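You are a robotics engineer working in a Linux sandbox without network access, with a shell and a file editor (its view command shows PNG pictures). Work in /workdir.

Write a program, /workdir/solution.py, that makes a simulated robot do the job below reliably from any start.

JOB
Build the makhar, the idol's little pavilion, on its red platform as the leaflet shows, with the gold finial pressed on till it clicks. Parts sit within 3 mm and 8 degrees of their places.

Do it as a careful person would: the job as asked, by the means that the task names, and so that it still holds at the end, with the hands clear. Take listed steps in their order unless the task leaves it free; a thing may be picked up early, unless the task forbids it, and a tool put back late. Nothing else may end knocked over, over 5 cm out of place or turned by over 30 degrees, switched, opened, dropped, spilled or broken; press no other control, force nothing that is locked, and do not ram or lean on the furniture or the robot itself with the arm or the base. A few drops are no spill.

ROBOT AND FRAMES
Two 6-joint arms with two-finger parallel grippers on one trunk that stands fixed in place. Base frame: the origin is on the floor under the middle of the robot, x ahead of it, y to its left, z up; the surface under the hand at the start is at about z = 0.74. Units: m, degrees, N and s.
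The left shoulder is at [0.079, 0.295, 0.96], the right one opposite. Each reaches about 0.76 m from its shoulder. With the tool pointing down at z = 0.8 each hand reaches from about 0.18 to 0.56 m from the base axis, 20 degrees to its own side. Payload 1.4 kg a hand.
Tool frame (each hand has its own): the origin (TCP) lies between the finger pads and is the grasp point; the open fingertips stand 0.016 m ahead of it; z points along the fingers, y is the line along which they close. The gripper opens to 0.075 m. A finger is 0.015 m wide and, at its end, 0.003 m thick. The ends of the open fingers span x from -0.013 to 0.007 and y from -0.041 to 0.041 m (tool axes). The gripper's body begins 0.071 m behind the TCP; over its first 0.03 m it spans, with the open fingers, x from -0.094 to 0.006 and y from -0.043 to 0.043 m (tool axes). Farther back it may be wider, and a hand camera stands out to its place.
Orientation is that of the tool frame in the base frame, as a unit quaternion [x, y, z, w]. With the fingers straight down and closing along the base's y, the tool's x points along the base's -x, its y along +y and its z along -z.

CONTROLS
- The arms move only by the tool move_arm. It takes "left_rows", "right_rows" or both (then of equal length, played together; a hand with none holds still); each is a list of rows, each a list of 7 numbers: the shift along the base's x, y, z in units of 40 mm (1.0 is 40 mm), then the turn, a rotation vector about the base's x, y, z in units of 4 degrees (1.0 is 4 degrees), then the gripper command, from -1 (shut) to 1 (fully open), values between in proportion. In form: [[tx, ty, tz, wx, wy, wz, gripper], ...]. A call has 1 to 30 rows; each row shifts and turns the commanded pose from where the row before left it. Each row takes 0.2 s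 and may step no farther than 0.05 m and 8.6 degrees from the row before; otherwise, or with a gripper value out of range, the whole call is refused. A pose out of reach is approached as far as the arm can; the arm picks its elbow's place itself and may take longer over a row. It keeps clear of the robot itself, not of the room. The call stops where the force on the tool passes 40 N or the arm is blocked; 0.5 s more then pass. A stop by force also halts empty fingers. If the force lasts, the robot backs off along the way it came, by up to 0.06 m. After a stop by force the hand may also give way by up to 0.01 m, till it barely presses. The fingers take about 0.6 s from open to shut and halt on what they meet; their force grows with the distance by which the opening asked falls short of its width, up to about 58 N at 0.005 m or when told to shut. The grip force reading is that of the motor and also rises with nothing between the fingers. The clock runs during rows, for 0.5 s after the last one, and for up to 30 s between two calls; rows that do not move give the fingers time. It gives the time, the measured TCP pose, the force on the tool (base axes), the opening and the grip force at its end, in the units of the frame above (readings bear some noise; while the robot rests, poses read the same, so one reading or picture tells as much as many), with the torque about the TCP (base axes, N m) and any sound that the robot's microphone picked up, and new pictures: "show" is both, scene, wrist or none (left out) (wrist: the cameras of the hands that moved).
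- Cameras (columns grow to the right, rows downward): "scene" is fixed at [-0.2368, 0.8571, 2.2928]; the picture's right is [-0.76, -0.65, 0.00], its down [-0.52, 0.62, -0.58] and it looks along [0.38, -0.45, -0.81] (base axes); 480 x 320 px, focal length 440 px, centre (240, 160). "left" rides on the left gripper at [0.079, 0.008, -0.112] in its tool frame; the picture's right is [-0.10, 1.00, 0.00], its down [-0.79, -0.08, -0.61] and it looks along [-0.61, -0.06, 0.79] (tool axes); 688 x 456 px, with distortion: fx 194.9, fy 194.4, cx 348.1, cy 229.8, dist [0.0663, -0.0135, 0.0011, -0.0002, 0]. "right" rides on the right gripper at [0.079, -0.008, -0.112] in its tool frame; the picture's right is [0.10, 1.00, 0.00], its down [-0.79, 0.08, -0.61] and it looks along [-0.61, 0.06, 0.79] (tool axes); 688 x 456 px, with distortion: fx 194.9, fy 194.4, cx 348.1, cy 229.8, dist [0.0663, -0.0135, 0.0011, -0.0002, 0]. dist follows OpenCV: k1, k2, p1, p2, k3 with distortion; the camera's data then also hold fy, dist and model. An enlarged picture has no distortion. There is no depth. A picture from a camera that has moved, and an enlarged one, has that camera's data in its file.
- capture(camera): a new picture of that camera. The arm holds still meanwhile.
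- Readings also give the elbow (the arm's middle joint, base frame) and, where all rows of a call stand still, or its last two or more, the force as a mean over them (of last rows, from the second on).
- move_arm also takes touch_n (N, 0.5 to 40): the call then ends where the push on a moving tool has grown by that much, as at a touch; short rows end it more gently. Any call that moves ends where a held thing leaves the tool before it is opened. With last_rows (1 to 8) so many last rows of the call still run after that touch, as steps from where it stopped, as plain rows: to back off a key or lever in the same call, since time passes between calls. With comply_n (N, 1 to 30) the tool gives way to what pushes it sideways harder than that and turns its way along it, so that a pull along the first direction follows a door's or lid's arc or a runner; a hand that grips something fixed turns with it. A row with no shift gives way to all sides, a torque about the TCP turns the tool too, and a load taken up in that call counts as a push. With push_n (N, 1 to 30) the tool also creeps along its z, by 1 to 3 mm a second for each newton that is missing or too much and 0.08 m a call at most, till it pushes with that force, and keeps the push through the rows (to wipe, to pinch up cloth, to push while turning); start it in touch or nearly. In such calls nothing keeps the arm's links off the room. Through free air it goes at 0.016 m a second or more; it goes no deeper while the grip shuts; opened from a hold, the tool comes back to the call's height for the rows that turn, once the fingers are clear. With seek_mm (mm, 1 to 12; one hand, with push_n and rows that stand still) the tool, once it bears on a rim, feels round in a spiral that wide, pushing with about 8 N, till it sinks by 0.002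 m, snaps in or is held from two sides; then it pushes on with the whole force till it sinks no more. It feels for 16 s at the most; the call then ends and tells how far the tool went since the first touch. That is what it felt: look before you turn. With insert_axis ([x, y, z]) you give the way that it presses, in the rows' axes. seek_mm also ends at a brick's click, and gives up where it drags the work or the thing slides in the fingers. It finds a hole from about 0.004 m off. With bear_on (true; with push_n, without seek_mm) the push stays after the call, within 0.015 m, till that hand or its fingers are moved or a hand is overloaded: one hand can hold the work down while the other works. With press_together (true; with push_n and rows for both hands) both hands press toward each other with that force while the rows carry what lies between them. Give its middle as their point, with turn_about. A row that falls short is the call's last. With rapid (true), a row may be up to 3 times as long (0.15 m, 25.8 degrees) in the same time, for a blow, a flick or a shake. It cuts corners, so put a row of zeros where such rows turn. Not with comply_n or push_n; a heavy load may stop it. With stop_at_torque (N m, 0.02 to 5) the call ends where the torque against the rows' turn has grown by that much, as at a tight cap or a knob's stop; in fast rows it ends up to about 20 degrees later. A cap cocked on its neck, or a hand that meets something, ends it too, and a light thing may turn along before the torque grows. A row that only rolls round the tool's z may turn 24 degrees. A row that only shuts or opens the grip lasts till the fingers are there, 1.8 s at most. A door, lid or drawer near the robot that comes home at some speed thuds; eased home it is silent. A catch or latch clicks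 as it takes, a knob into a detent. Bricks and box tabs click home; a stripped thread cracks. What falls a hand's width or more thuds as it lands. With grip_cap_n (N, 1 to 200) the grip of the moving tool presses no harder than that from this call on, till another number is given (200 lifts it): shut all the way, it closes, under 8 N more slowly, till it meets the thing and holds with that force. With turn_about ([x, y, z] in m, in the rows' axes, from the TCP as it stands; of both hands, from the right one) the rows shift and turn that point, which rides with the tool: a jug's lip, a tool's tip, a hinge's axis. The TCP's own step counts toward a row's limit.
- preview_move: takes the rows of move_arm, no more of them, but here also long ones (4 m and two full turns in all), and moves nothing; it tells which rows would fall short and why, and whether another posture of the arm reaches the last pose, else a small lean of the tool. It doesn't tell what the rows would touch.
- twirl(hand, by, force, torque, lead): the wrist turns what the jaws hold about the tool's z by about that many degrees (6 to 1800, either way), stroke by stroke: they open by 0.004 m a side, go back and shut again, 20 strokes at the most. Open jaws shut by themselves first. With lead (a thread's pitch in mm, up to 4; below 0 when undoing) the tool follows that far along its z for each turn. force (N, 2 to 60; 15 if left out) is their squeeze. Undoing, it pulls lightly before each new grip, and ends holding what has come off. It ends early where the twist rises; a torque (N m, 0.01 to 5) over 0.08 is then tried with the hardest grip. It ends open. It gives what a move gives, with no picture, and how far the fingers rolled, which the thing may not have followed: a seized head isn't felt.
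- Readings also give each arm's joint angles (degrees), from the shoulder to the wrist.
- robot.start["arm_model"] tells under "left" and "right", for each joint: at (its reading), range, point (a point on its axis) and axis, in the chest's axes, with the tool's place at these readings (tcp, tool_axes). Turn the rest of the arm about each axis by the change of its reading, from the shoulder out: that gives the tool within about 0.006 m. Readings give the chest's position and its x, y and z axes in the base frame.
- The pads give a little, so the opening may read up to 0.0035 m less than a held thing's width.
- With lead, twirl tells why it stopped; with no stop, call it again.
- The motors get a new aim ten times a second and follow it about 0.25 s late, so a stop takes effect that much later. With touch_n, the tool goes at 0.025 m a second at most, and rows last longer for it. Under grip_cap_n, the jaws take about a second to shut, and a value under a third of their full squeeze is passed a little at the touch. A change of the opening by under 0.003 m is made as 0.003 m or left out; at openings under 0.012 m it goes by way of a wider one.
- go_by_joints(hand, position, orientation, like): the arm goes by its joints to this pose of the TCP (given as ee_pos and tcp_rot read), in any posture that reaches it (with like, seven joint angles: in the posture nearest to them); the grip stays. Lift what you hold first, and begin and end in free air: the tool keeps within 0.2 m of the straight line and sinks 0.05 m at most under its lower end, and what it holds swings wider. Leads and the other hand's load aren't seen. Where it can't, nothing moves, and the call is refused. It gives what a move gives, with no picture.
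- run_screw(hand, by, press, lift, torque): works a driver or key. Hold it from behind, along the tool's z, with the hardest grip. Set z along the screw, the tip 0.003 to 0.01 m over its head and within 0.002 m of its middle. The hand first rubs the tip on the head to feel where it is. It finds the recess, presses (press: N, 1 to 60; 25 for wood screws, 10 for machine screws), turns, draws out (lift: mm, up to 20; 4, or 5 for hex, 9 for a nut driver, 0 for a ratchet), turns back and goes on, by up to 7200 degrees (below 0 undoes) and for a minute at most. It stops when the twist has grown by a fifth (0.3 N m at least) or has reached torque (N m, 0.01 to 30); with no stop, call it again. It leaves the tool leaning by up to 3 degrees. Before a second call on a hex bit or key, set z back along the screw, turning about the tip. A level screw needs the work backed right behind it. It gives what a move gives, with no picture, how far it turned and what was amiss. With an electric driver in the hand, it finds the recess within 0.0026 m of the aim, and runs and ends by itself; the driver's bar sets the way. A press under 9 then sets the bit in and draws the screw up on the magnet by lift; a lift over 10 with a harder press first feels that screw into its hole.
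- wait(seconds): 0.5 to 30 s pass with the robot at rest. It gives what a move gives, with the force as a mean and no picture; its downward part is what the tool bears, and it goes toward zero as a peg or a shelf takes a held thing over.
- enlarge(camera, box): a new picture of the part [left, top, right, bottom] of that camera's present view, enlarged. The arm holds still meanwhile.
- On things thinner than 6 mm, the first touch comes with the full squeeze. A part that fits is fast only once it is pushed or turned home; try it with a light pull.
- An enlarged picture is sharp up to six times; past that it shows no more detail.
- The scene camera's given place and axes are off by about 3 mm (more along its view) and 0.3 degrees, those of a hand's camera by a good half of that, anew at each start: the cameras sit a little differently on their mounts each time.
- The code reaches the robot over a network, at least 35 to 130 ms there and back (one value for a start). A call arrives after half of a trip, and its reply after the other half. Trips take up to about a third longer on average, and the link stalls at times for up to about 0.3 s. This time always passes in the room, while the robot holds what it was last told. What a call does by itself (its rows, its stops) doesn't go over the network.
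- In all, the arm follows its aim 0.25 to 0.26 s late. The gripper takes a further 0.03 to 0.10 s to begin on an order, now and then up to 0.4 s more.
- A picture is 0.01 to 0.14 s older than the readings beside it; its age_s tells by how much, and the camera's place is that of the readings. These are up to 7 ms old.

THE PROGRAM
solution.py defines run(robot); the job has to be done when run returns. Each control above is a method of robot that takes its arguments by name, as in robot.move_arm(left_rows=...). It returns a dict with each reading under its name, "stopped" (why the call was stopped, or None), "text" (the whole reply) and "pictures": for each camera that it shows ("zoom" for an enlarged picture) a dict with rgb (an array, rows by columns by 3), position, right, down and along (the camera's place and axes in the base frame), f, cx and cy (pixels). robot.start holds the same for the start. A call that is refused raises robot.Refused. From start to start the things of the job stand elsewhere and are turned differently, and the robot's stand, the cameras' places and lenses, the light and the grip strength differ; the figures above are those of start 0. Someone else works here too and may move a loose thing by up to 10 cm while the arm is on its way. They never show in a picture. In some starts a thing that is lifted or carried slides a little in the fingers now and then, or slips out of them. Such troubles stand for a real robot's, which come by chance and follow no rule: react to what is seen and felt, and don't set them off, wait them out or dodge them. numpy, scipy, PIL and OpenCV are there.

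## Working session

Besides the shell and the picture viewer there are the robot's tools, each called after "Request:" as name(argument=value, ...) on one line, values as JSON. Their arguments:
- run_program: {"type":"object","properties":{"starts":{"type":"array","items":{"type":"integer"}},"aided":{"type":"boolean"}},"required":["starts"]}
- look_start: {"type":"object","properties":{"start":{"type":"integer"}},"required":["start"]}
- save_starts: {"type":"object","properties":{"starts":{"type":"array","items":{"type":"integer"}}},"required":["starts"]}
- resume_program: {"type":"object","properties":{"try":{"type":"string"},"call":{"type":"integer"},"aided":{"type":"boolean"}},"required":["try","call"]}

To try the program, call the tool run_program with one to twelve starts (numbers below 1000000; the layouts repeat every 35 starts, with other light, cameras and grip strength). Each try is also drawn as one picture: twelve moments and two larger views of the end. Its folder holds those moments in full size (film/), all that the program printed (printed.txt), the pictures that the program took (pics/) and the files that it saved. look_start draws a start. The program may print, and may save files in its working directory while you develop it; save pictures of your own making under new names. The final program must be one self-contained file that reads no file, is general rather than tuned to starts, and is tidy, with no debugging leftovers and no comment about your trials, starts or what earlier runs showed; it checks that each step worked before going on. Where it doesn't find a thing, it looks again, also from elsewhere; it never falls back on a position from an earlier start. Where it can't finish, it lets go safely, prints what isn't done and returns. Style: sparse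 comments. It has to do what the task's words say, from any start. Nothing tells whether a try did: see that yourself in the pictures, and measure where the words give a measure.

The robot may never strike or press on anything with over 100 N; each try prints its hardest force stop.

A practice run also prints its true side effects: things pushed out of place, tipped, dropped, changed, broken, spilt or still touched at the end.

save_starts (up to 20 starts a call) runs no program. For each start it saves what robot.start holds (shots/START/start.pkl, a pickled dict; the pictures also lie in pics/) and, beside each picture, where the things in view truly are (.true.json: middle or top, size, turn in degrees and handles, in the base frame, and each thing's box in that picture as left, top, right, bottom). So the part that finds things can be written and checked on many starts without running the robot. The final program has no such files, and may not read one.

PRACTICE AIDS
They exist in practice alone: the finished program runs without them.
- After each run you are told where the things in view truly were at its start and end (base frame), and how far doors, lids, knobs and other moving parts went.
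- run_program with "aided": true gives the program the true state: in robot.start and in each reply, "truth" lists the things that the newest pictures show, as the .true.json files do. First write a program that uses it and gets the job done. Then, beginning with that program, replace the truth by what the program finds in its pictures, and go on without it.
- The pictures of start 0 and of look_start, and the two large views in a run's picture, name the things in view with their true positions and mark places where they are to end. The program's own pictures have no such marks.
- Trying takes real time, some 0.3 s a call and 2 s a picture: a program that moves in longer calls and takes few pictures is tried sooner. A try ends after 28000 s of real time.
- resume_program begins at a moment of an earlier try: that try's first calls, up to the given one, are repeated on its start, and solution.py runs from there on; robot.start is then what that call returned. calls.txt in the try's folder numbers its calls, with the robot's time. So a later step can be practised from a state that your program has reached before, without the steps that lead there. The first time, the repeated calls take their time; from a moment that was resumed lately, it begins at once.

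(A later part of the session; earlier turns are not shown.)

Request:
run_program(starts=[394,410,408,409,407,383,386,402,401,412,400,440])

```text
start 394: the program ran to its end; ended at 1043 s after 1073 calls; force stops 0; side effects: none; picture: runs/060_start394/film.png
truly, at the start (base frame, m): red platform middle [0.482, 0.07, 0.759], turned 15.0 degrees; yellow seat middle [0.355, 0.246, 0.76], turned 57.0 degrees; green back panel middle [0.533, -0.335, 0.812], turned 0.0 degrees; green railing middle [0.488, -0.125, 0.779], turned -90.0 degrees; green railing middle [0.488, -0.225, 0.779], turned -90.0 degrees; cream pillar middle [0.66, -0.345, 0.859], turned -90.0 degrees; cream pillar middle [0.66, -0.265, 0.859], turned -90.0 degrees; cream pillar middle [0.66, -0.185, 0.859], turned -90.0 degrees; cream pillar middle [0.66, -0.105, 0.859], turned -90.0 degrees; red beam middle [0.384, -0.175, 0.766], turned -90.0 degrees; orange arch middle [0.422, -0.288, 0.765], turned 4.0 degrees; red beam middle [0.438, -0.175, 0.766], turned -90.0 degrees; orange arch middle [0.599, -0.18, 0.783], turned -90.0 degrees; red roof middle [0.593, 0.315, 0.794], turned -90.0 degrees; yellow corner dome middle [0.576, 0.45, 0.768], turned 160.0 degrees; yellow corner dome middle [0.394, 0.472, 0.768], turned 67.0 degrees
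truly, at the end (base frame, m): red platform middle [0.482, 0.069, 0.759], turned 15.0 degrees; yellow seat middle [0.481, 0.074, 0.777], turned 15.0 degrees; green back panel middle [0.468, 0.122, 0.816], turned 15.0 degrees; green railing middle [0.557, 0.09, 0.783], turned -75.0 degrees; green railing middle [0.407, 0.049, 0.783], turned 105.0 degrees; cream pillar middle [0.421, -0.004, 0.857], turned -75.0 degrees; cream pillar middle [0.572, 0.037, 0.857], turned -60.0 degrees; cream pillar middle [0.393, 0.102, 0.857], turned -63.0 degrees; cream pillar middle [0.544, 0.143, 0.857], turned -75.0 degrees; red beam middle [0.558, 0.09, 0.924], turned -75.0 degrees; orange arch middle [0.497, 0.017, 0.915], turned -165.0 degrees; red beam middle [0.407, 0.049, 0.924], turned -75.0 degrees; orange arch middle [0.469, 0.123, 0.915], turned -165.0 degrees; red roof middle [0.482, 0.07, 0.984], turned -165.0 degrees; yellow corner dome middle [0.572, 0.037, 0.964], turned 92.0 degrees; yellow corner dome middle [0.421, -0.004, 0.964], turned 168.0 degrees
Finished: every part is in its place and the finial clicked.

start 410: the program ran to its end; ended at 1016 s after 996 calls; force stops 0; side effects: none; picture: runs/060_start410/film.png
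truly, at the start (base frame, m): red platform middle [0.483, 0.025, 0.759], turned -91.0 degrees; yellow seat middle [0.286, 0.396, 0.756], turned -69.0 degrees; green back panel middle [0.483, -0.385, 0.812], turned 0.0 degrees; green railing middle [0.438, -0.175, 0.779], turned -90.0 degrees; green railing middle [0.438, -0.275, 0.779], turned -90.0 degrees; cream pillar middle [0.61, -0.395, 0.859], turned -90.0 degrees; cream pillar middle [0.61, -0.315, 0.859], turned -90.0 degrees; cream pillar middle [0.61, -0.235, 0.859], turned -90.0 degrees; cream pillar middle [0.61, -0.155, 0.859], turned -90.0 degrees; red beam middle [0.334, -0.225, 0.766], turned -90.0 degrees; orange arch middle [0.493, -0.23, 0.783], turned -90.0 degrees; red beam middle [0.388, -0.225, 0.766], turned -90.0 degrees; orange arch middle [0.549, -0.23, 0.783], turned -90.0 degrees; red roof middle [0.543, 0.265, 0.794], turned -90.0 degrees; yellow corner dome middle [0.372, 0.427, 0.768], turned -117.0 degrees; yellow corner dome middle [0.428, 0.483, 0.752], turned 1.0 degrees
truly, at the end (base frame, m): red platform middle [0.483, 0.025, 0.759], turned -91.0 degrees; yellow seat middle [0.488, 0.025, 0.777], turned 0.0 degrees; green back panel middle [0.538, 0.025, 0.816], turned 89.0 degrees; green railing middle [0.484, 0.103, 0.783], turned -1.0 degrees; green railing middle [0.483, -0.053, 0.783], turned -1.0 degrees; cream pillar middle [0.429, 0.104, 0.857], turned -30.0 degrees; cream pillar middle [0.537, -0.054, 0.857], turned -61.0 degrees; cream pillar middle [0.427, -0.053, 0.857], turned -91.0 degrees; cream pillar middle [0.539, 0.102, 0.857], turned -91.0 degrees; red beam middle [0.484, 0.103, 0.924], turned 0.0 degrees; orange arch middle [0.539, 0.024, 0.915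], turned -91.0 degrees; red beam middle [0.482, -0.054, 0.924], turned 179.0 degrees; orange arch middle [0.429, 0.025, 0.915], turned -91.0 degrees; red roof middle [0.483, 0.024, 0.984], turned -91.0 degrees; yellow corner dome middle [0.429, 0.103, 0.964], turned -161.0 degrees; yellow corner dome middle [0.427, -0.053, 0.964], turned -121.0 degrees
Finished: every part is in its place and the finial clicked.

start 408: the program ran to its end; ended at 1016 s after 1056 calls; force stops 0; side effects: none; picture: runs/060_start408/film.png
truly, at the start (base frame, m): red platform middle [0.514, 0.002, 0.759], turned -85.0 degrees; yellow seat middle [0.291, 0.199, 0.757], turned 29.0 degrees; green back panel middle [0.483, -0.385, 0.812], turned 0.0 degrees; green railing middle [0.438, -0.175, 0.779], turned -90.0 degrees; green railing middle [0.438, -0.275, 0.779], turned -90.0 degrees; cream pillar middle [0.61, -0.395, 0.859], turned -90.0 degrees; cream pillar middle [0.61, -0.315, 0.859], turned -90.0 degrees; cream pillar middle [0.61, -0.235, 0.859], turned -90.0 degrees; cream pillar middle [0.61, -0.155, 0.859], turned -90.0 degrees; red beam middle [0.334, -0.225, 0.766], turned -90.0 degrees; orange arch middle [0.493, -0.23, 0.783], turned -90.0 degrees; red beam middle [0.388, -0.225, 0.766], turned -90.0 degrees; orange arch middle [0.549, -0.23, 0.783], turned -90.0 degrees; red roof middle [0.543, 0.265, 0.794], turned -90.0 degrees; yellow corner dome middle [0.288, 0.409, 0.756], turned 100.0 degrees; yellow corner dome middle [0.406, 0.361, 0.768], turned -154.0 degrees
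truly, at the end (base frame, m): red platform middle [0.511, 0.0, 0.759], turned -83.0 degrees; yellow seat middle [0.515, 0.0, 0.777], turned -83.0 degrees; green back panel middle [0.565, 0.006, 0.816], turned 97.0 degrees; green railing middle [0.502, 0.077, 0.783], turned 6.0 degrees; green railing middle [0.52, -0.079, 0.783], turned 7.0 degrees; cream pillar middle [0.447, 0.071, 0.857], turned -27.0 degrees; cream pillar middle [0.575, -0.072, 0.857], turned -68.0 degrees; cream pillar middle [0.465, -0.084, 0.857], turned -24.0 degrees; cream pillar middle [0.556, 0.084, 0.857], turned -83.0 degrees; red beam middle [0.501, 0.078, 0.924], turned 7.0 degrees; orange arch middle [0.455, -0.006, 0.915], turned -83.0 degrees; red beam middle [0.52, -0.078, 0.924], turned -173.0 degrees; orange arch middle [0.565, 0.006, 0.915], turned -83.0 degrees; red roof middle [0.51, -0.001, 0.984], turned -84.0 degrees; yellow corner dome middle [0.447, 0.071, 0.964], turned -49.0 degrees; yellow corner dome middle [0.464, -0.084, 0.964], turned 93.0 degrees
Finished: every part is in its place and the finial clicked.

start 409: the program ran to its end; ended at 1073 s after 1139 calls; force stops 0; side effects: none; picture: runs/060_start409/film.png
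truly, at the start (base frame, m): red platform middle [0.481, 0.126, 0.759], turned -92.0 degrees; yellow seat middle [0.353, 0.29, 0.761], turned -90.0 degrees; green back panel middle [0.483, -0.285, 0.812], turned 0.0 degrees; green railing middle [0.438, -0.075, 0.779], turned -90.0 degrees; green railing middle [0.438, -0.175, 0.779], turned -90.0 degrees; cream pillar middle [0.61, -0.295, 0.859], turned -90.0 degrees; cream pillar middle [0.61, -0.215, 0.859], turned -90.0 degrees; cream pillar middle [0.61, -0.135, 0.859], turned -90.0 degrees; cream pillar middle [0.61, -0.055, 0.859], turned -90.0 degrees; red beam middle [0.334, -0.125, 0.766], turned -90.0 degrees; orange arch middle [0.493, -0.13, 0.783], turned -90.0 degrees; red beam middle [0.388, -0.125, 0.766], turned -90.0 degrees; orange arch middle [0.549, -0.13, 0.783], turned -90.0 degrees; red roof middle [0.543, 0.365, 0.794], turned -90.0 degrees; yellow corner dome middle [0.414, 0.455, 0.768], turned 120.0 degrees; yellow corner dome middle [0.349, 0.573, 0.756], turned -168.0 degrees
truly, at the end (base frame, m): red platform middle [0.481, 0.125, 0.759], turned -92.0 degrees; yellow seat middle [0.486, 0.125, 0.777], turned -2.0 degrees; green back panel middle [0.536, 0.123, 0.816], turned 88.0 degrees; green railing middle [0.483, 0.203, 0.783], turned -2.0 degrees; green railing middle [0.478, 0.047, 0.783], turned -2.0 degrees; cream pillar middle [0.533, 0.046, 0.857], turned -46.0 degrees; cream pillar middle [0.423, 0.049, 0.857], turned -61.0 degrees; cream pillar middle [0.428, 0.205, 0.857], turned -47.0 degrees; cream pillar middle [0.538, 0.201, 0.857], turned -77.0 degrees; red beam middle [0.483, 0.203, 0.924], turned -2.0 degrees; orange arch middle [0.535, 0.124, 0.915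], turned -92.0 degrees; red beam middle [0.478, 0.047, 0.924], turned 178.0 degrees; orange arch middle [0.426, 0.127, 0.915], turned -92.0 degrees; red roof middle [0.48, 0.125, 0.984], turned -92.0 degrees; yellow corner dome middle [0.538, 0.201, 0.964], turned 100.0 degrees; yellow corner dome middle [0.533, 0.046, 0.964], turned -169.0 degrees
Finished: every part is in its place and the finial clicked.

start 407: the program ran to its end; ended at 1118 s after 1124 calls; force stops 0; side effects: none; picture: runs/060_start407/film.png
truly, at the start (base frame, m): red platform middle [0.49, 0.061, 0.759], turned -89.0 degrees; yellow seat middle [0.353, 0.24, 0.761], turned -90.0 degrees; green back panel middle [0.481, -0.333, 0.812], turned 1.0 degrees; green railing middle [0.433, -0.124, 0.779], turned -89.0 degrees; green railing middle [0.434, -0.224, 0.779], turned -89.0 degrees; cream pillar middle [0.608, -0.341, 0.859], turned -89.0 degrees; cream pillar middle [0.607, -0.261, 0.859], turned -89.0 degrees; cream pillar middle [0.605, -0.181, 0.859], turned -89.0 degrees; cream pillar middle [0.604, -0.101, 0.859], turned -89.0 degrees; red beam middle [0.329, -0.175, 0.766], turned -89.0 degrees; orange arch middle [0.488, -0.178, 0.783], turned -89.0 degrees; red beam middle [0.383, -0.174, 0.766], turned -89.0 degrees; orange arch middle [0.544, -0.177, 0.783], turned -89.0 degrees; red roof middle [0.543, 0.315, 0.794], turned -90.0 degrees; yellow corner dome middle [0.476, 0.537, 0.75], turned 10.0 degrees; yellow corner dome middle [0.27, 0.448, 0.752], turned -96.0 degrees
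truly, at the end (base frame, m): red platform middle [0.49, 0.061, 0.759], turned -89.0 degrees; yellow seat middle [0.495, 0.06, 0.777], turned -180.0 degrees; green back panel middle [0.545, 0.062, 0.816], turned 91.0 degrees; green railing middle [0.489, 0.139, 0.783], turned 1.0 degrees; green railing middle [0.491, -0.017, 0.783], turned -179.0 degrees; cream pillar middle [0.436, -0.018, 0.857], turned -29.0 degrees; cream pillar middle [0.546, -0.017, 0.857], turned -58.0 degrees; cream pillar middle [0.434, 0.138, 0.857], turned -59.0 degrees; cream pillar middle [0.544, 0.139, 0.857], turned -71.0 degrees; red beam middle [0.489, 0.139, 0.924], turned 1.0 degrees; orange arch middle [0.545, 0.061, 0.915], turned -89.0 degrees; red beam middle [0.491, -0.018, 0.924], turned 1.0 degrees; orange arch middle [0.435, 0.061, 0.915], turned -90.0 degrees; red roof middle [0.49, 0.06, 0.984], turned -90.0 degrees; yellow corner dome middle [0.436, -0.018, 0.964], turned -89.0 degrees; yellow corner dome middle [0.434, 0.139, 0.964], turned 154.0 degrees
Finished: every part is in its place and the finial clicked.

start 383: the program ran to its end; ended at 920 s after 997 calls; force stops 0; side effects: none; picture: runs/060_start383/film.png
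truly, at the start (base frame, m): red platform middle [0.461, 0.013, 0.759], turned 77.0 degrees; yellow seat middle [0.403, 0.19, 0.761], turned -90.0 degrees; green back panel middle [0.533, -0.385, 0.812], turned 0.0 degrees; green railing middle [0.488, -0.175, 0.779], turned -90.0 degrees; green railing middle [0.488, -0.275, 0.779], turned -90.0 degrees; cream pillar middle [0.66, -0.395, 0.859], turned -90.0 degrees; cream pillar middle [0.66, -0.315, 0.859], turned -90.0 degrees; cream pillar middle [0.66, -0.235, 0.859], turned -90.0 degrees; cream pillar middle [0.66, -0.155, 0.859], turned -90.0 degrees; red beam middle [0.384, -0.225, 0.766], turned -90.0 degrees; orange arch middle [0.543, -0.23, 0.783], turned -90.0 degrees; red beam middle [0.438, -0.225, 0.766], turned -90.0 degrees; orange arch middle [0.599, -0.23, 0.783], turned -90.0 degrees; red roof middle [0.593, 0.265, 0.794], turned -90.0 degrees; yellow corner dome middle [0.475, 0.467, 0.756], turned -120.0 degrees; yellow corner dome middle [0.359, 0.491, 0.756], turned -162.0 degrees
truly, at the end (base frame, m): red platform middle [0.46, 0.013, 0.759], turned 77.0 degrees; yellow seat middle [0.456, 0.014, 0.777], turned 167.0 degrees; green back panel middle [0.407, 0.025, 0.816], turned 77.0 degrees; green railing middle [0.443, -0.063, 0.783], turned 167.0 degrees; green railing middle [0.478, 0.089, 0.783], turned -13.0 degrees; cream pillar middle [0.424, 0.101, 0.857], turned -56.0 degrees; cream pillar middle [0.497, -0.075, 0.857], turned -72.0 degrees; cream pillar middle [0.39, -0.051, 0.857], turned 2.0 degrees; cream pillar middle [0.531, 0.077, 0.857], turned -43.0 degrees; red beam middle [0.444, -0.063, 0.924], turned 168.0 degrees; orange arch middle [0.514, 0.001, 0.915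], turned -103.0 degrees; red beam middle [0.477, 0.089, 0.924], turned 167.0 degrees; orange arch middle [0.407, 0.025, 0.915], turned -102.0 degrees; red roof middle [0.46, 0.013, 0.984], turned -103.0 degrees; yellow corner dome middle [0.424, 0.101, 0.964], turned -140.0 degrees; yellow corner dome middle [0.39, -0.051, 0.964], turned -53.0 degrees
Finished: every part is in its place and the finial clicked.

start 386: the program ran to its end; ended at 1327 s after 1223 calls; force stops 0; side effects: none; picture: runs/060_start386/film.png
truly, at the start (base frame, m): red platform middle [0.545, -0.043, 0.759], turned -90.0 degrees; yellow seat middle [0.309, 0.131, 0.761], turned 59.0 degrees; green back panel middle [0.483, -0.435, 0.812], turned 0.0 degrees; green railing middle [0.438, -0.225, 0.779], turned -90.0 degrees; green railing middle [0.438, -0.325, 0.779], turned -90.0 degrees; cream pillar middle [0.61, -0.445, 0.859], turned -90.0 degrees; cream pillar middle [0.61, -0.365, 0.859], turned -90.0 degrees; cream pillar middle [0.61, -0.285, 0.859], turned -90.0 degrees; cream pillar middle [0.61, -0.205, 0.859], turned -90.0 degrees; red beam middle [0.334, -0.275, 0.766], turned -90.0 degrees; orange arch middle [0.493, -0.28, 0.783], turned -90.0 degrees; red beam middle [0.388, -0.275, 0.766], turned -90.0 degrees; orange arch middle [0.549, -0.28, 0.783], turned -90.0 degrees; red roof middle [0.543, 0.215, 0.794], turned -90.0 degrees; yellow corner dome middle [0.46, 0.452, 0.756], turned -25.0 degrees; yellow corner dome middle [0.297, 0.422, 0.756], turned -63.0 degrees
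truly, at the end (base frame, m): red platform middle [0.545, -0.043, 0.759], turned -90.0 degrees; yellow seat middle [0.549, -0.043, 0.777], turned 1.0 degrees; green back panel middle [0.6, -0.042, 0.816], turned 90.0 degrees; green railing middle [0.544, 0.036, 0.783], turned 0.0 degrees; green railing middle [0.545, -0.121, 0.783], turned 0.0 degrees; cream pillar middle [0.599, 0.036, 0.857], turned -46.0 degrees; cream pillar middle [0.49, -0.121, 0.857], turned -89.0 degrees; cream pillar middle [0.6, -0.12, 0.857], turned -74.0 degrees; cream pillar middle [0.489, 0.035, 0.857], turned -75.0 degrees; red beam middle [0.545, 0.036, 0.924], turned 0.0 degrees; orange arch middle [0.6, -0.042, 0.915], turned -90.0 degrees; red beam middle [0.546, -0.121, 0.924], turned -180.0 degrees; orange arch middle [0.49, -0.042, 0.915], turned -90.0 degrees; red roof middle [0.545, -0.043, 0.984], turned -90.0 degrees; yellow corner dome middle [0.6, 0.036, 0.964], turned -35.0 degrees; yellow corner dome middle [0.489, 0.035, 0.964], turned -20.0 degrees
Finished: every part is in its place and the finial clicked.

start 402: the program ran to its end; ended at 1069 s after 1052 calls; force stops 0; side effects: none; picture: runs/060_start402/film.png
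truly, at the start (base frame, m): red platform middle [0.462, -0.091, 0.759], turned -82.0 degrees; yellow seat middle [0.265, 0.091, 0.761], turned 62.0 degrees; green back panel middle [0.433, -0.485, 0.812], turned 0.0 degrees; green railing middle [0.388, -0.275, 0.779], turned -90.0 degrees; green railing middle [0.388, -0.375, 0.779], turned -90.0 degrees; cream pillar middle [0.56, -0.495, 0.859], turned -90.0 degrees; cream pillar middle [0.56, -0.415, 0.859], turned -90.0 degrees; cream pillar middle [0.56, -0.335, 0.859], turned -90.0 degrees; cream pillar middle [0.56, -0.255, 0.859], turned -90.0 degrees; red beam middle [0.284, -0.325, 0.766], turned -90.0 degrees; orange arch middle [0.443, -0.33, 0.783], turned -90.0 degrees; red beam middle [0.338, -0.325, 0.766], turned -90.0 degrees; orange arch middle [0.499, -0.33, 0.783], turned -90.0 degrees; red roof middle [0.493, 0.165, 0.794], turned -90.0 degrees; yellow corner dome middle [0.223, 0.28, 0.752], turned 86.0 degrees; yellow corner dome middle [0.484, 0.342, 0.768], turned -36.0 degrees
truly, at the end (base frame, m): red platform middle [0.462, -0.091, 0.759], turned -82.0 degrees; yellow seat middle [0.467, -0.09, 0.777], turned 8.0 degrees; green back panel middle [0.516, -0.083, 0.816], turned -82.0 degrees; green railing middle [0.473, -0.168, 0.783], turned -172.0 degrees; green railing middle [0.45, -0.014, 0.783], turned 8.0 degrees; cream pillar middle [0.505, -0.006, 0.857], turned -52.0 degrees; cream pillar middle [0.527, -0.16, 0.857], turned -82.0 degrees; cream pillar middle [0.418, -0.176, 0.857], turned 97.0 degrees; cream pillar middle [0.396, -0.022, 0.857], turned -25.0 degrees; red beam middle [0.473, -0.168, 0.924], turned -172.0 degrees; orange arch middle [0.516, -0.083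, 0.915], turned -82.0 degrees; red beam middle [0.451, -0.013, 0.924], turned -172.0 degrees; orange arch middle [0.407, -0.099, 0.915], turned -82.0 degrees; red roof middle [0.462, -0.091, 0.984], turned -82.0 degrees; yellow corner dome middle [0.396, -0.021, 0.964], turned -97.0 degrees; yellow corner dome middle [0.527, -0.16, 0.964], turned -84.0 degrees
Finished: every part is in its place and the finial clicked.

start 401: the program ran to its end; ended at 1290 s after 1378 calls; force stops 0; side effects: none; picture: runs/060_start401/film.png
truly, at the start (base frame, m): red platform middle [0.465, 0.125, 0.759], turned -14.0 degrees; yellow seat middle [0.393, 0.296, 0.761], turned 80.0 degrees; green back panel middle [0.533, -0.285, 0.812], turned 0.0 degrees; green railing middle [0.488, -0.075, 0.779], turned -90.0 degrees; green railing middle [0.488, -0.175, 0.779], turned -90.0 degrees; cream pillar middle [0.66, -0.295, 0.859], turned -90.0 degrees; cream pillar middle [0.66, -0.215, 0.859], turned -90.0 degrees; cream pillar middle [0.66, -0.135, 0.859], turned -90.0 degrees; cream pillar middle [0.66, -0.055, 0.859], turned -90.0 degrees; red beam middle [0.384, -0.125, 0.766], turned -90.0 degrees; orange arch middle [0.543, -0.13, 0.783], turned -90.0 degrees; red beam middle [0.438, -0.125, 0.766], turned -90.0 degrees; orange arch middle [0.599, -0.13, 0.783], turned -90.0 degrees; red roof middle [0.593, 0.365, 0.794], turned -90.0 degrees; yellow corner dome middle [0.432, 0.608, 0.756], turned 18.0 degrees; yellow corner dome middle [0.569, 0.598, 0.756], turned 158.0 degrees
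truly, at the end (base frame, m): red platform middle [0.465, 0.125, 0.759], turned -14.0 degrees; yellow seat middle [0.466, 0.13, 0.777], turned 76.0 degrees; green back panel middle [0.479, 0.178, 0.816], turned 166.0 degrees; green railing middle [0.541, 0.107, 0.783], turned -104.0 degrees; green railing middle [0.39, 0.144, 0.783], turned -104.0 degrees; cream pillar middle [0.554, 0.16, 0.857], turned -28.0 degrees; cream pillar middle [0.403, 0.197, 0.857], turned -59.0 degrees; cream pillar middle [0.528, 0.053, 0.857], turned -75.0 degrees; cream pillar middle [0.376, 0.09, 0.857], turned -78.0 degrees; red beam middle [0.541, 0.107, 0.924], turned -104.0 degrees; orange arch middle [0.478, 0.178, 0.915], turned -14.0 degrees; red beam middle [0.389, 0.144, 0.924], turned -104.0 degrees; orange arch middle [0.453, 0.072, 0.915], turned 166.0 degrees; red roof middle [0.465, 0.125, 0.984], turned 166.0 degrees; yellow corner dome middle [0.376, 0.09, 0.964], turned -41.0 degrees; yellow corner dome middle [0.554, 0.16, 0.964], turned 114.0 degrees
Finished: every part is in its place and the finial clicked.

start 412: the program ran to its end; ended at 1149 s after 1127 calls; force stops 0; side effects: none; picture: runs/060_start412/film.png
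truly, at the start (base frame, m): red platform middle [0.497, 0.108, 0.759], turned -86.0 degrees; yellow seat middle [0.353, 0.29, 0.761], turned -90.0 degrees; green back panel middle [0.483, -0.285, 0.812], turned 0.0 degrees; green railing middle [0.438, -0.075, 0.779], turned -90.0 degrees; green railing middle [0.438, -0.175, 0.779], turned -90.0 degrees; cream pillar middle [0.61, -0.295, 0.859], turned -90.0 degrees; cream pillar middle [0.61, -0.215, 0.859], turned -90.0 degrees; cream pillar middle [0.61, -0.135, 0.859], turned -90.0 degrees; cream pillar middle [0.61, -0.055, 0.859], turned -90.0 degrees; red beam middle [0.334, -0.125, 0.766], turned -90.0 degrees; orange arch middle [0.493, -0.13, 0.783], turned -90.0 degrees; red beam middle [0.388, -0.125, 0.766], turned -90.0 degrees; orange arch middle [0.549, -0.13, 0.783], turned -90.0 degrees; red roof middle [0.543, 0.365, 0.794], turned -90.0 degrees; yellow corner dome middle [0.511, 0.608, 0.756], turned -179.0 degrees; yellow corner dome middle [0.418, 0.454, 0.768], turned 24.0 degrees
truly, at the end (base frame, m): red platform middle [0.497, 0.108, 0.759], turned -86.0 degrees; yellow seat middle [0.502, 0.109, 0.777], turned -176.0 degrees; green back panel middle [0.552, 0.112, 0.816], turned 94.0 degrees; green railing middle [0.492, 0.186, 0.783], turned 4.0 degrees; green railing middle [0.503, 0.031, 0.783], turned 4.0 degrees; cream pillar middle [0.557, 0.034, 0.857], turned -56.0 degrees; cream pillar middle [0.447, 0.027, 0.857], turned -71.0 degrees; cream pillar middle [0.437, 0.182, 0.857], turned -62.0 degrees; cream pillar middle [0.547, 0.19, 0.857], turned -71.0 degrees; red beam middle [0.492, 0.186, 0.924], turned 4.0 degrees; orange arch middle [0.553, 0.113, 0.915],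 turned -86.0 degrees; red beam middle [0.503, 0.03, 0.924], turned 4.0 degrees; orange arch middle [0.443, 0.104, 0.915], turned -86.0 degrees; red roof middle [0.497, 0.109, 0.984], turned -86.0 degrees; yellow corner dome middle [0.558, 0.035, 0.964], turned 153.0 degrees; yellow corner dome middle [0.447, 0.026, 0.964], turned -24.0 degrees
Finished: every part is in its place and the finial clicked.

start 400: the program ran to its end; ended at 1070 s after 1087 calls; force stops 0; side effects: none; picture: runs/060_start400/film.png
truly, at the start (base frame, m): red platform middle [0.464, -0.003, 0.759], turned 13.0 degrees; yellow seat middle [0.3, 0.199, 0.759], turned -68.0 degrees; green back panel middle [0.483, -0.385, 0.812], turned 0.0 degrees; green railing middle [0.438, -0.175, 0.779], turned -90.0 degrees; green railing middle [0.438, -0.275, 0.779], turned -90.0 degrees; cream pillar middle [0.61, -0.395, 0.859], turned -90.0 degrees; cream pillar middle [0.61, -0.315, 0.859], turned -90.0 degrees; cream pillar middle [0.61, -0.235, 0.859], turned -90.0 degrees; cream pillar middle [0.61, -0.155, 0.859], turned -90.0 degrees; red beam middle [0.334, -0.225, 0.766], turned -90.0 degrees; orange arch middle [0.493, -0.23, 0.783], turned -90.0 degrees; red beam middle [0.388, -0.225, 0.766], turned -90.0 degrees; orange arch middle [0.549, -0.23, 0.783], turned -90.0 degrees; red roof middle [0.543, 0.265, 0.794], turned -90.0 degrees; yellow corner dome middle [0.366, 0.487, 0.756], turned -91.0 degrees; yellow corner dome middle [0.321, 0.457, 0.756], turned 85.0 degrees
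truly, at the end (base frame, m): red platform middle [0.412, 0.003, 0.759], turned 15.0 degrees; yellow seat middle [0.41, 0.008, 0.777], turned -75.0 degrees; green back panel middle [0.397, 0.056, 0.816], turned 15.0 degrees; green railing middle [0.487, 0.022, 0.783], turned -75.0 degrees; green railing middle [0.336, -0.018, 0.783], turned -75.0 degrees; cream pillar middle [0.322, 0.036, 0.857], turned 12.0 degrees; cream pillar middle [0.501, -0.031, 0.857], turned -60.0 degrees; cream pillar middle [0.351, -0.07, 0.857], turned -1.0 degrees; cream pillar middle [0.473, 0.076, 0.857], turned -14.0 degrees; red beam middle [0.337, -0.018, 0.924], turned -75.0 degrees; orange arch middle [0.398, 0.056, 0.915], turned -165.0 degrees; red beam middle [0.487, 0.022, 0.924], turned -75.0 degrees; orange arch middle [0.426, -0.05, 0.915], turned -165.0 degrees; red roof middle [0.411, 0.003, 0.984], turned -165.0 degrees; yellow corner dome middle [0.473, 0.076, 0.964], turned -92.0 degrees; yellow corner dome middle [0.322, 0.036, 0.964], turned -78.0 degrees
Finished: every part is in its place and the finial clicked.

start 440: the program ran to its end; ended at 1157 s after 1186 calls; force stops 0; side effects: none; picture: runs/060_start440/film.png
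truly, at the start (base frame, m): red platform middle [0.558, 0.109, 0.759], turned -95.0 degrees; yellow seat middle [0.403, 0.29, 0.761], turned -90.0 degrees; green back panel middle [0.512, -0.282, 0.812], turned -1.0 degrees; green railing middle [0.469, -0.072, 0.779], turned -91.0 degrees; green railing middle [0.468, -0.172, 0.779], turned -91.0 degrees; cream pillar middle [0.639, -0.294, 0.859], turned -91.0 degrees; cream pillar middle [0.64, -0.214, 0.859], turned -91.0 degrees; cream pillar middle [0.64, -0.134, 0.859], turned -91.0 degrees; cream pillar middle [0.641, -0.054, 0.859], turned -91.0 degrees; red beam middle [0.364, -0.121, 0.766], turned -91.0 degrees; orange arch middle [0.523, -0.128, 0.783], turned -91.0 degrees; red beam middle [0.418, -0.122, 0.766], turned -91.0 degrees; orange arch middle [0.727, -0.208, 0.766], turned -78.0 degrees; red roof middle [0.593, 0.365, 0.794], turned -90.0 degrees; yellow corner dome middle [0.38, 0.583, 0.756], turned -61.0 degrees; yellow corner dome middle [0.386, 0.514, 0.768], turned 129.0 degrees
truly, at the end (base frame, m): red platform middle [0.53, 0.112, 0.759], turned -94.0 degrees; yellow seat middle [0.535, 0.112, 0.777], turned -94.0 degrees; green back panel middle [0.585, 0.108, 0.816], turned 86.0 degrees; green railing middle [0.536, 0.19, 0.783], turned -4.0 degrees; green railing middle [0.524, 0.035, 0.783], turned -4.0 degrees; cream pillar middle [0.579, 0.03, 0.857], turned -64.0 degrees; cream pillar middle [0.469, 0.039, 0.857], turned -65.0 degrees; cream pillar middle [0.481, 0.194, 0.857], turned -46.0 degrees; cream pillar middle [0.591, 0.186, 0.857], turned -78.0 degrees; red beam middle [0.536, 0.189, 0.924], turned -4.0 degrees; orange arch middle [0.585, 0.108, 0.915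], turned 86.0 degrees; red beam middle [0.524, 0.034, 0.924], turned -4.0 degrees; orange arch middle [0.475, 0.116, 0.915], turned -94.0 degrees; red roof middle [0.53, 0.113, 0.984], turned -94.0 degrees; yellow corner dome middle [0.591, 0.186, 0.964], turned -120.0 degrees; yellow corner dome middle [0.469, 0.039, 0.964], turned 38.0 degrees
Finished: every part is in its place and the finial clicked.
```

```bash
cd /workdir && cp keep/solution056.py solution.py; for d in runs/060_*; do echo "== $d $(grep -c ' BLOCKED' $d/out.txt) blocked, $(grep -c MISS $d/out.txt) miss"; grep -E "TROUBLE|PREVIEW|CRASH|GAVE UP|REHEARSE.*\[ ?-?0\.|TEXT [^N]|thud|PICK platform" $d/out.txt | cut -c1-170; done; grep -E "LOOK \w+ platform" runs/060_start400/out.txt | head -14 | cut -c1-150; grep -E "IDENT.* platform|REHEARSE" runs/060_start400/out.txt | head -8 | cut -c1-170
```

```text
== runs/060_start383 0 blocked, 0 miss
== runs/060_start386 0 blocked, 1 miss
== runs/060_start394 0 blocked, 2 miss
129 TEXT stopped in row 6 (right hand): the held thing left the tool; the commanded pose is now the measured one []
129 TROUBLE stopped in row 6 (right hand): the held thing left the tool; the commanded pose is now the measured one
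494 TROUBLE the beam has shifted in the fingers
503 TROUBLE the beam has shifted in the fingers
== runs/060_start400 1 blocked, 4 miss
141 TROUBLE the platform isn't where it was
== runs/060_start401 14 blocked, 12 miss
693 TROUBLE the arch won't go in
780 TROUBLE the arch has shifted in the fingers
871 TROUBLE the arch has shifted in the fingers
== runs/060_start402 0 blocked, 2 miss
== runs/060_start407 0 blocked, 7 miss
704 TROUBLE the roof has moved
882 TROUBLE the grip on the corner dome failed
888 TROUBLE the corner dome isn't where it was
== runs/060_start408 0 blocked, 2 miss
== runs/060_start409 0 blocked, 1 miss
== runs/060_start410 0 blocked, 3 miss
== runs/060_start412 0 blocked, 3 miss
263 TROUBLE the back panel has shifted in the fingers
905 TROUBLE the orange dome isn't where it was
== runs/060_start440 1 blocked, 6 miss
142 REHEARSE [('bac', 20.0), ('arc', 6.3), ('arc', 5.6), ('cor', 3.4)] [-0.03 -0.02 -0.  ]
144 PICK platform left table [0.56 0.11 0.79] lean 22 grasp [ 0.    0.32 45.01] [-0.    0.38 -0.92]
150 TROUBLE the platform isn't where it was
154 REHEARSE [('bac', 20.0), ('arc', 6.3), ('arc', 5.6), ('cor', 4.9), ('cor', 4.6)] [-0.08  0.01  0.  ]
154 PICK platform left table [0.61 0.1  0.78] lean 38 grasp [ 0.   -2.24 43.44] [ 0.    0.61 -0.79]
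31 LOOK right platform share 1.00 n 300 q 0.82 s 5 [ -6.82   3.14 -14.94   0.31   3.83   1.48]  #23
52 LOOK left platform share 1.00 n 300 q 0.89 s 2 [-1.58 -2.64 -2.   -0.07  0.52  0.12]  #43
74 LOOK right platform share 1.00 n 300 q 0.88 s 4 [ 0.54 -3.94  1.93  0.12  0.19  0.1 ]  #63
85 LOOK left platform share 1.00 n 300 q 0.92 s 2 [-0.24 -1.36  1.16 -0.38 -0.22  0.06]  #72
141 LOOK left platform share 1.00 n 300 q 0.25 s 28 [   2.41    9.87   -5.63   -0.82   -1.24 -179.4 ] MISS #89
144 LOOK left platform share 1.00 n 300 q 0.20 s 65 [-6.91  7.37 -6.91  1.38  1.4   0.64] MISS #90
147 LOOK left platform share 0.96 n 300 q 0.05 s 3 [-0.5  -2.69  1.48 -0.17  0.13  0.05] MISS #91
149 LOOK left platform share 0.89 n 300 q 0.97 s 1 [ 0.04  0.08  0.05 -0.31  0.18 -0.02]  #93
152 LOOK left platform share 0.93 n 300 q 0.91 s 3 [-0.35  0.91  0.69 -0.29 -0.16 -0.06]  #94
155 LOOK right platform share 0.78 n 300 q 0.86 s 9 [-5.41  2.14  0.01 -0.07  0.78  0.42]  #95
157 LOOK left platform share 0.86 n 300 q 0.90 s 3 [ 0.4  -0.27 -0.24 -0.14 -0.08 -0.03]  #97
160 LOOK right platform share 0.73 n 300 q 0.83 s 3 [ 0.48 -0.81  0.2   0.04  0.13 -0.02]  #99
162 LOOK left platform share 0.80 n 300 q 0.91 s 1 [ 0.14 -0.01 -0.05 -0.11 -0.06 -0.01]  #101
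176 LOOK right platform share 0.83 n 300 q 0.86 s 12 [ 1.67 -1.61  0.23  0.17 -0.02 -0.17]  #103
5 IDENT left [ 0.47 -0.02  0.76] platform n 300 q 0.90 s 8 tilt 4 {'platform': 0.9} #1
111 REHEARSE [] None
148 IDENT left [ 0.41 -0.    0.74] platform n 300 q 0.88 s 1 tilt 0 {'platform': 0.88} #92
179 REHEARSE [('bea', 4.7)] None
```

```bash
cd /workdir && awk '$1>=596 && $1<=935' runs/060_start401/out.txt | grep -vE " (STEP|LOOK|TRAVEL|BEAR|OBSERVER) " | cut -c1-165 | head -75; echo; awk '$1>=868 && $1<=900' runs/060_start407/out.txt | grep -vE " (STEP|BEAR|OBSERVER) " | cut -c1-165
```

```text
601 ENTRY [ 2.18 -0.33  6.22 -0.06 -0.44  0.  ]
601 BLOCKED 39.2 of 33.0
611 HOVER [ 3.47 -0.76  6.6  -0.22 -0.89  0.11] sd [1.11 3.8  0.6 ]
618 ENTRY [-1.18  0.62  4.92  0.07  0.13 -0.05]
618 BLOCKED 37.9 of 33.0
629 HOVER [ 1.84 -0.38  6.44 -0.17 -0.61 -0.03] sd [1.12 4.   0.53]
636 ENTRY [0.08 0.29 2.16 0.24 0.2  0.05]
636 BLOCKED 35.2 of 33.0
647 HOVER [ 2.52 -0.57  5.89 -0.24 -0.56 -0.06] sd [1.13 3.94 0.57]
654 ENTRY [-5.99  1.5  -1.62  0.37  1.45 -0.2 ]
654 BLOCKED 31.4 of 33.0
667 HOVER [-2.83  1.69  1.29  0.22  0.68  0.04] sd [1.2  4.09 0.54]
674 ENTRY [-1.1   0.73 -1.01  0.25  0.23 -0.1 ]
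674 BLOCKED 32.0 of 33.0
685 HOVER [-3.14  0.86  1.1   0.15  0.89 -0.04] sd [1.13 3.92 0.39]
692 ENTRY [-0.6  -0.01 -1.02  0.12 -0.12  0.15]
692 BLOCKED 32.0 of 33.0
693 TROUBLE the arch won't go in
693 INSERT arch left [0.   0.06 0.19] lean 38 [-16.74   5.88 113.14  22.64   1.57  -2.17]
717 HOVER [ 1.39 -0.52  7.87 -0.08 -0.55  0.08] sd [1.03 3.27 0.43]
724 ENTRY [ 3.92 -1.58  3.95 -0.4  -0.67  0.03]
724 BLOCKED 36.9 of 33.0
744 HOVER [ 3.67 -1.66  5.97 -0.31 -0.85 -0.08] sd [1.33 3.63 0.46]
751 ENTRY [-0.53 -0.59  1.89 -0.05  0.12 -0.08]
751 BLOCKED 34.9 of 33.0
762 HOVER [ 4.01 -1.74  6.17 -0.46 -1.02 -0.17] sd [1.43 3.61 0.55]
769 ENTRY [-1.82  0.14 -6.3   0.07  0.55 -0.1 ]
774 BLOCKED 24.8 of 33.0
780 TROUBLE the arch has shifted in the fingers
780 INSERT arch left [0.   0.06 0.19] lean 25 [-16.52  16.35  95.33  43.41   1.1   -2.26]
810 HOVER [ 2.22 -0.27  7.34 -0.06 -0.75 -0.04] sd [0.94 2.9  0.59]
817 ENTRY [ 7.15 -1.39  7.67 -0.3  -1.17  0.14]
817 BLOCKED 40.7 of 33.0
838 HOVER [ 2.4  -0.16  6.1  -0.08 -0.64  0.09] sd [0.94 2.97 0.51]
845 ENTRY [-1.71  0.98  1.94  0.19  0.35 -0.07]
845 BLOCKED 34.9 of 33.0
853 HOVER [ 0.52  0.23  4.85 -0.03 -0.29 -0.18] sd [1.11 3.06 0.79]
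860 ENTRY [-3.99  1.1  -6.89  0.4   1.14  0.08]
865 BLOCKED 24.3 of 33.0
871 TROUBLE the arch has shifted in the fingers
871 INSERT arch left [0.   0.06 0.19] lean 13 [-16.29  27.62  77.44  61.86   0.58  -2.25]
899 HOVER [ 3.38 -1.24  7.87 -0.43 -0.96  0.09] sd [0.88 2.91 0.5 ]
906 ENTRY [10.77 -1.98  5.63 -0.4  -2.28 -0.01]
906 BLOCKED 38.6 of 33.0
925 HOVER [0.41 0.41 2.65 0.09 0.06 0.16] sd [1.13 3.48 0.74]
932 ENTRY [ 1.17  0.82 -0.12  0.17 -0.37  0.14]
932 BLOCKED 32.9 of 33.0

868 LOOK right corner dome share 1.00 n 148 q 0.84 s 1 [ 0.02 -0.36  1.19  1.17  0.19  0.  ]  #339
868 PLACED corner dome [0.58 1.01] [ 0.48  0.24  0.23 -0.04  1.01 -0.  ] 0
868 CHECKPOINT corner dome real 1290 cpu 58 sim 838
868 PLAN corner dome [4.8]
868 PICK corner dome left rest [0.26 0.45 0.76] lean 26 grasp [ 9.36  0.   24.85] [-0.92  0.   -0.38]
870 TRAVEL right 2 [ 0.26 -0.44  1.03] [-0.04  0.2   1.67  0.15 -0.15 -0.3 ] care 1
874 TRAVEL left 4 [0.25 0.46 0.8 ] [-0.46  0.47 -2.24  0.99  0.13 -0.26] care 1
875 LOOK left corner dome share 1.00 n 137 q 0.88 s 1 [-0.61  0.1   0.55 -0.08 -0.78 -0.32]  #340
877 LOOK left corner dome share 1.00 n 131 q 0.79 s 1 [-0.56 -0.05  0.26 -0.03 -0.25 -0.02]  #341
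879 WIDTH 0.0 for 23.0
882 TROUBLE the grip on the corner dome failed
882 PLAN corner dome [4.9]
882 PICK corner dome left rest [0.27 0.45 0.76] lean 15 grasp [10.38  0.   11.15] [-0.97 -0.    0.26]
884 TRAVEL left 3 [0.28 0.45 0.8 ] [ 1.64 -1.61 -3.63 -0.68 -0.38  0.15] care 1
885 LOOK left corner dome share 1.00 n 149 q 0.38 s 25 [ 13.14 -14.68  -8.39   3.66  35.27  26.05] MISS #342
888 TROUBLE the corner dome isn't where it was
890 TRAVEL left 2 [0.32 0.52 0.89] [ 2.98 -2.37 -2.27 -0.12 -0.45 -0.24] care 1
891 LOOK left corner dome share 1.00 n 170 q 0.32 s 37 [ 11.02 -12.06   1.7   -1.1  -11.91  18.47] MISS #343
892 IDENT left [0.29 0.45 0.76] corner dome n 161 q 0.97 s 2 tilt 110 {'finial': 0.59, 'corner dome': 0.97} #344
894 TRAVEL left 2 [0.25 0.46 0.85] [ 1.12 -2.24 -2.5   0.06 -0.1  -0.3 ] care 1
895 IDENT left [0.29 0.45 0.76] corner dome n 170 q 0.98 s 2 tilt 110 {'finial': 0.46, 'corner dome': 0.98} #345
895 PLAN corner dome [4.9]
895 PICK corner dome left rest [0.28 0.43 0.76] lean 5 grasp [10.38  0.   11.15] [-0.97 -0.    0.26]
897 TRAVEL left 2 [0.28 0.43 0.8 ] [ 0.77 -1.49 -2.16  0.01 -0.32  0.  ] care 1
898 LOOK left corner dome share 1.00 n 147 q 0.96 s 5 [ 1.4   1.73  0.81  0.55 -0.28 -0.47]  #346
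900 LOOK left corner dome share 1.00 n 147 q 0.86 s 1 [-0.07 -0.05 -0.53  0.08 -0.01 -0.14]  #347
```

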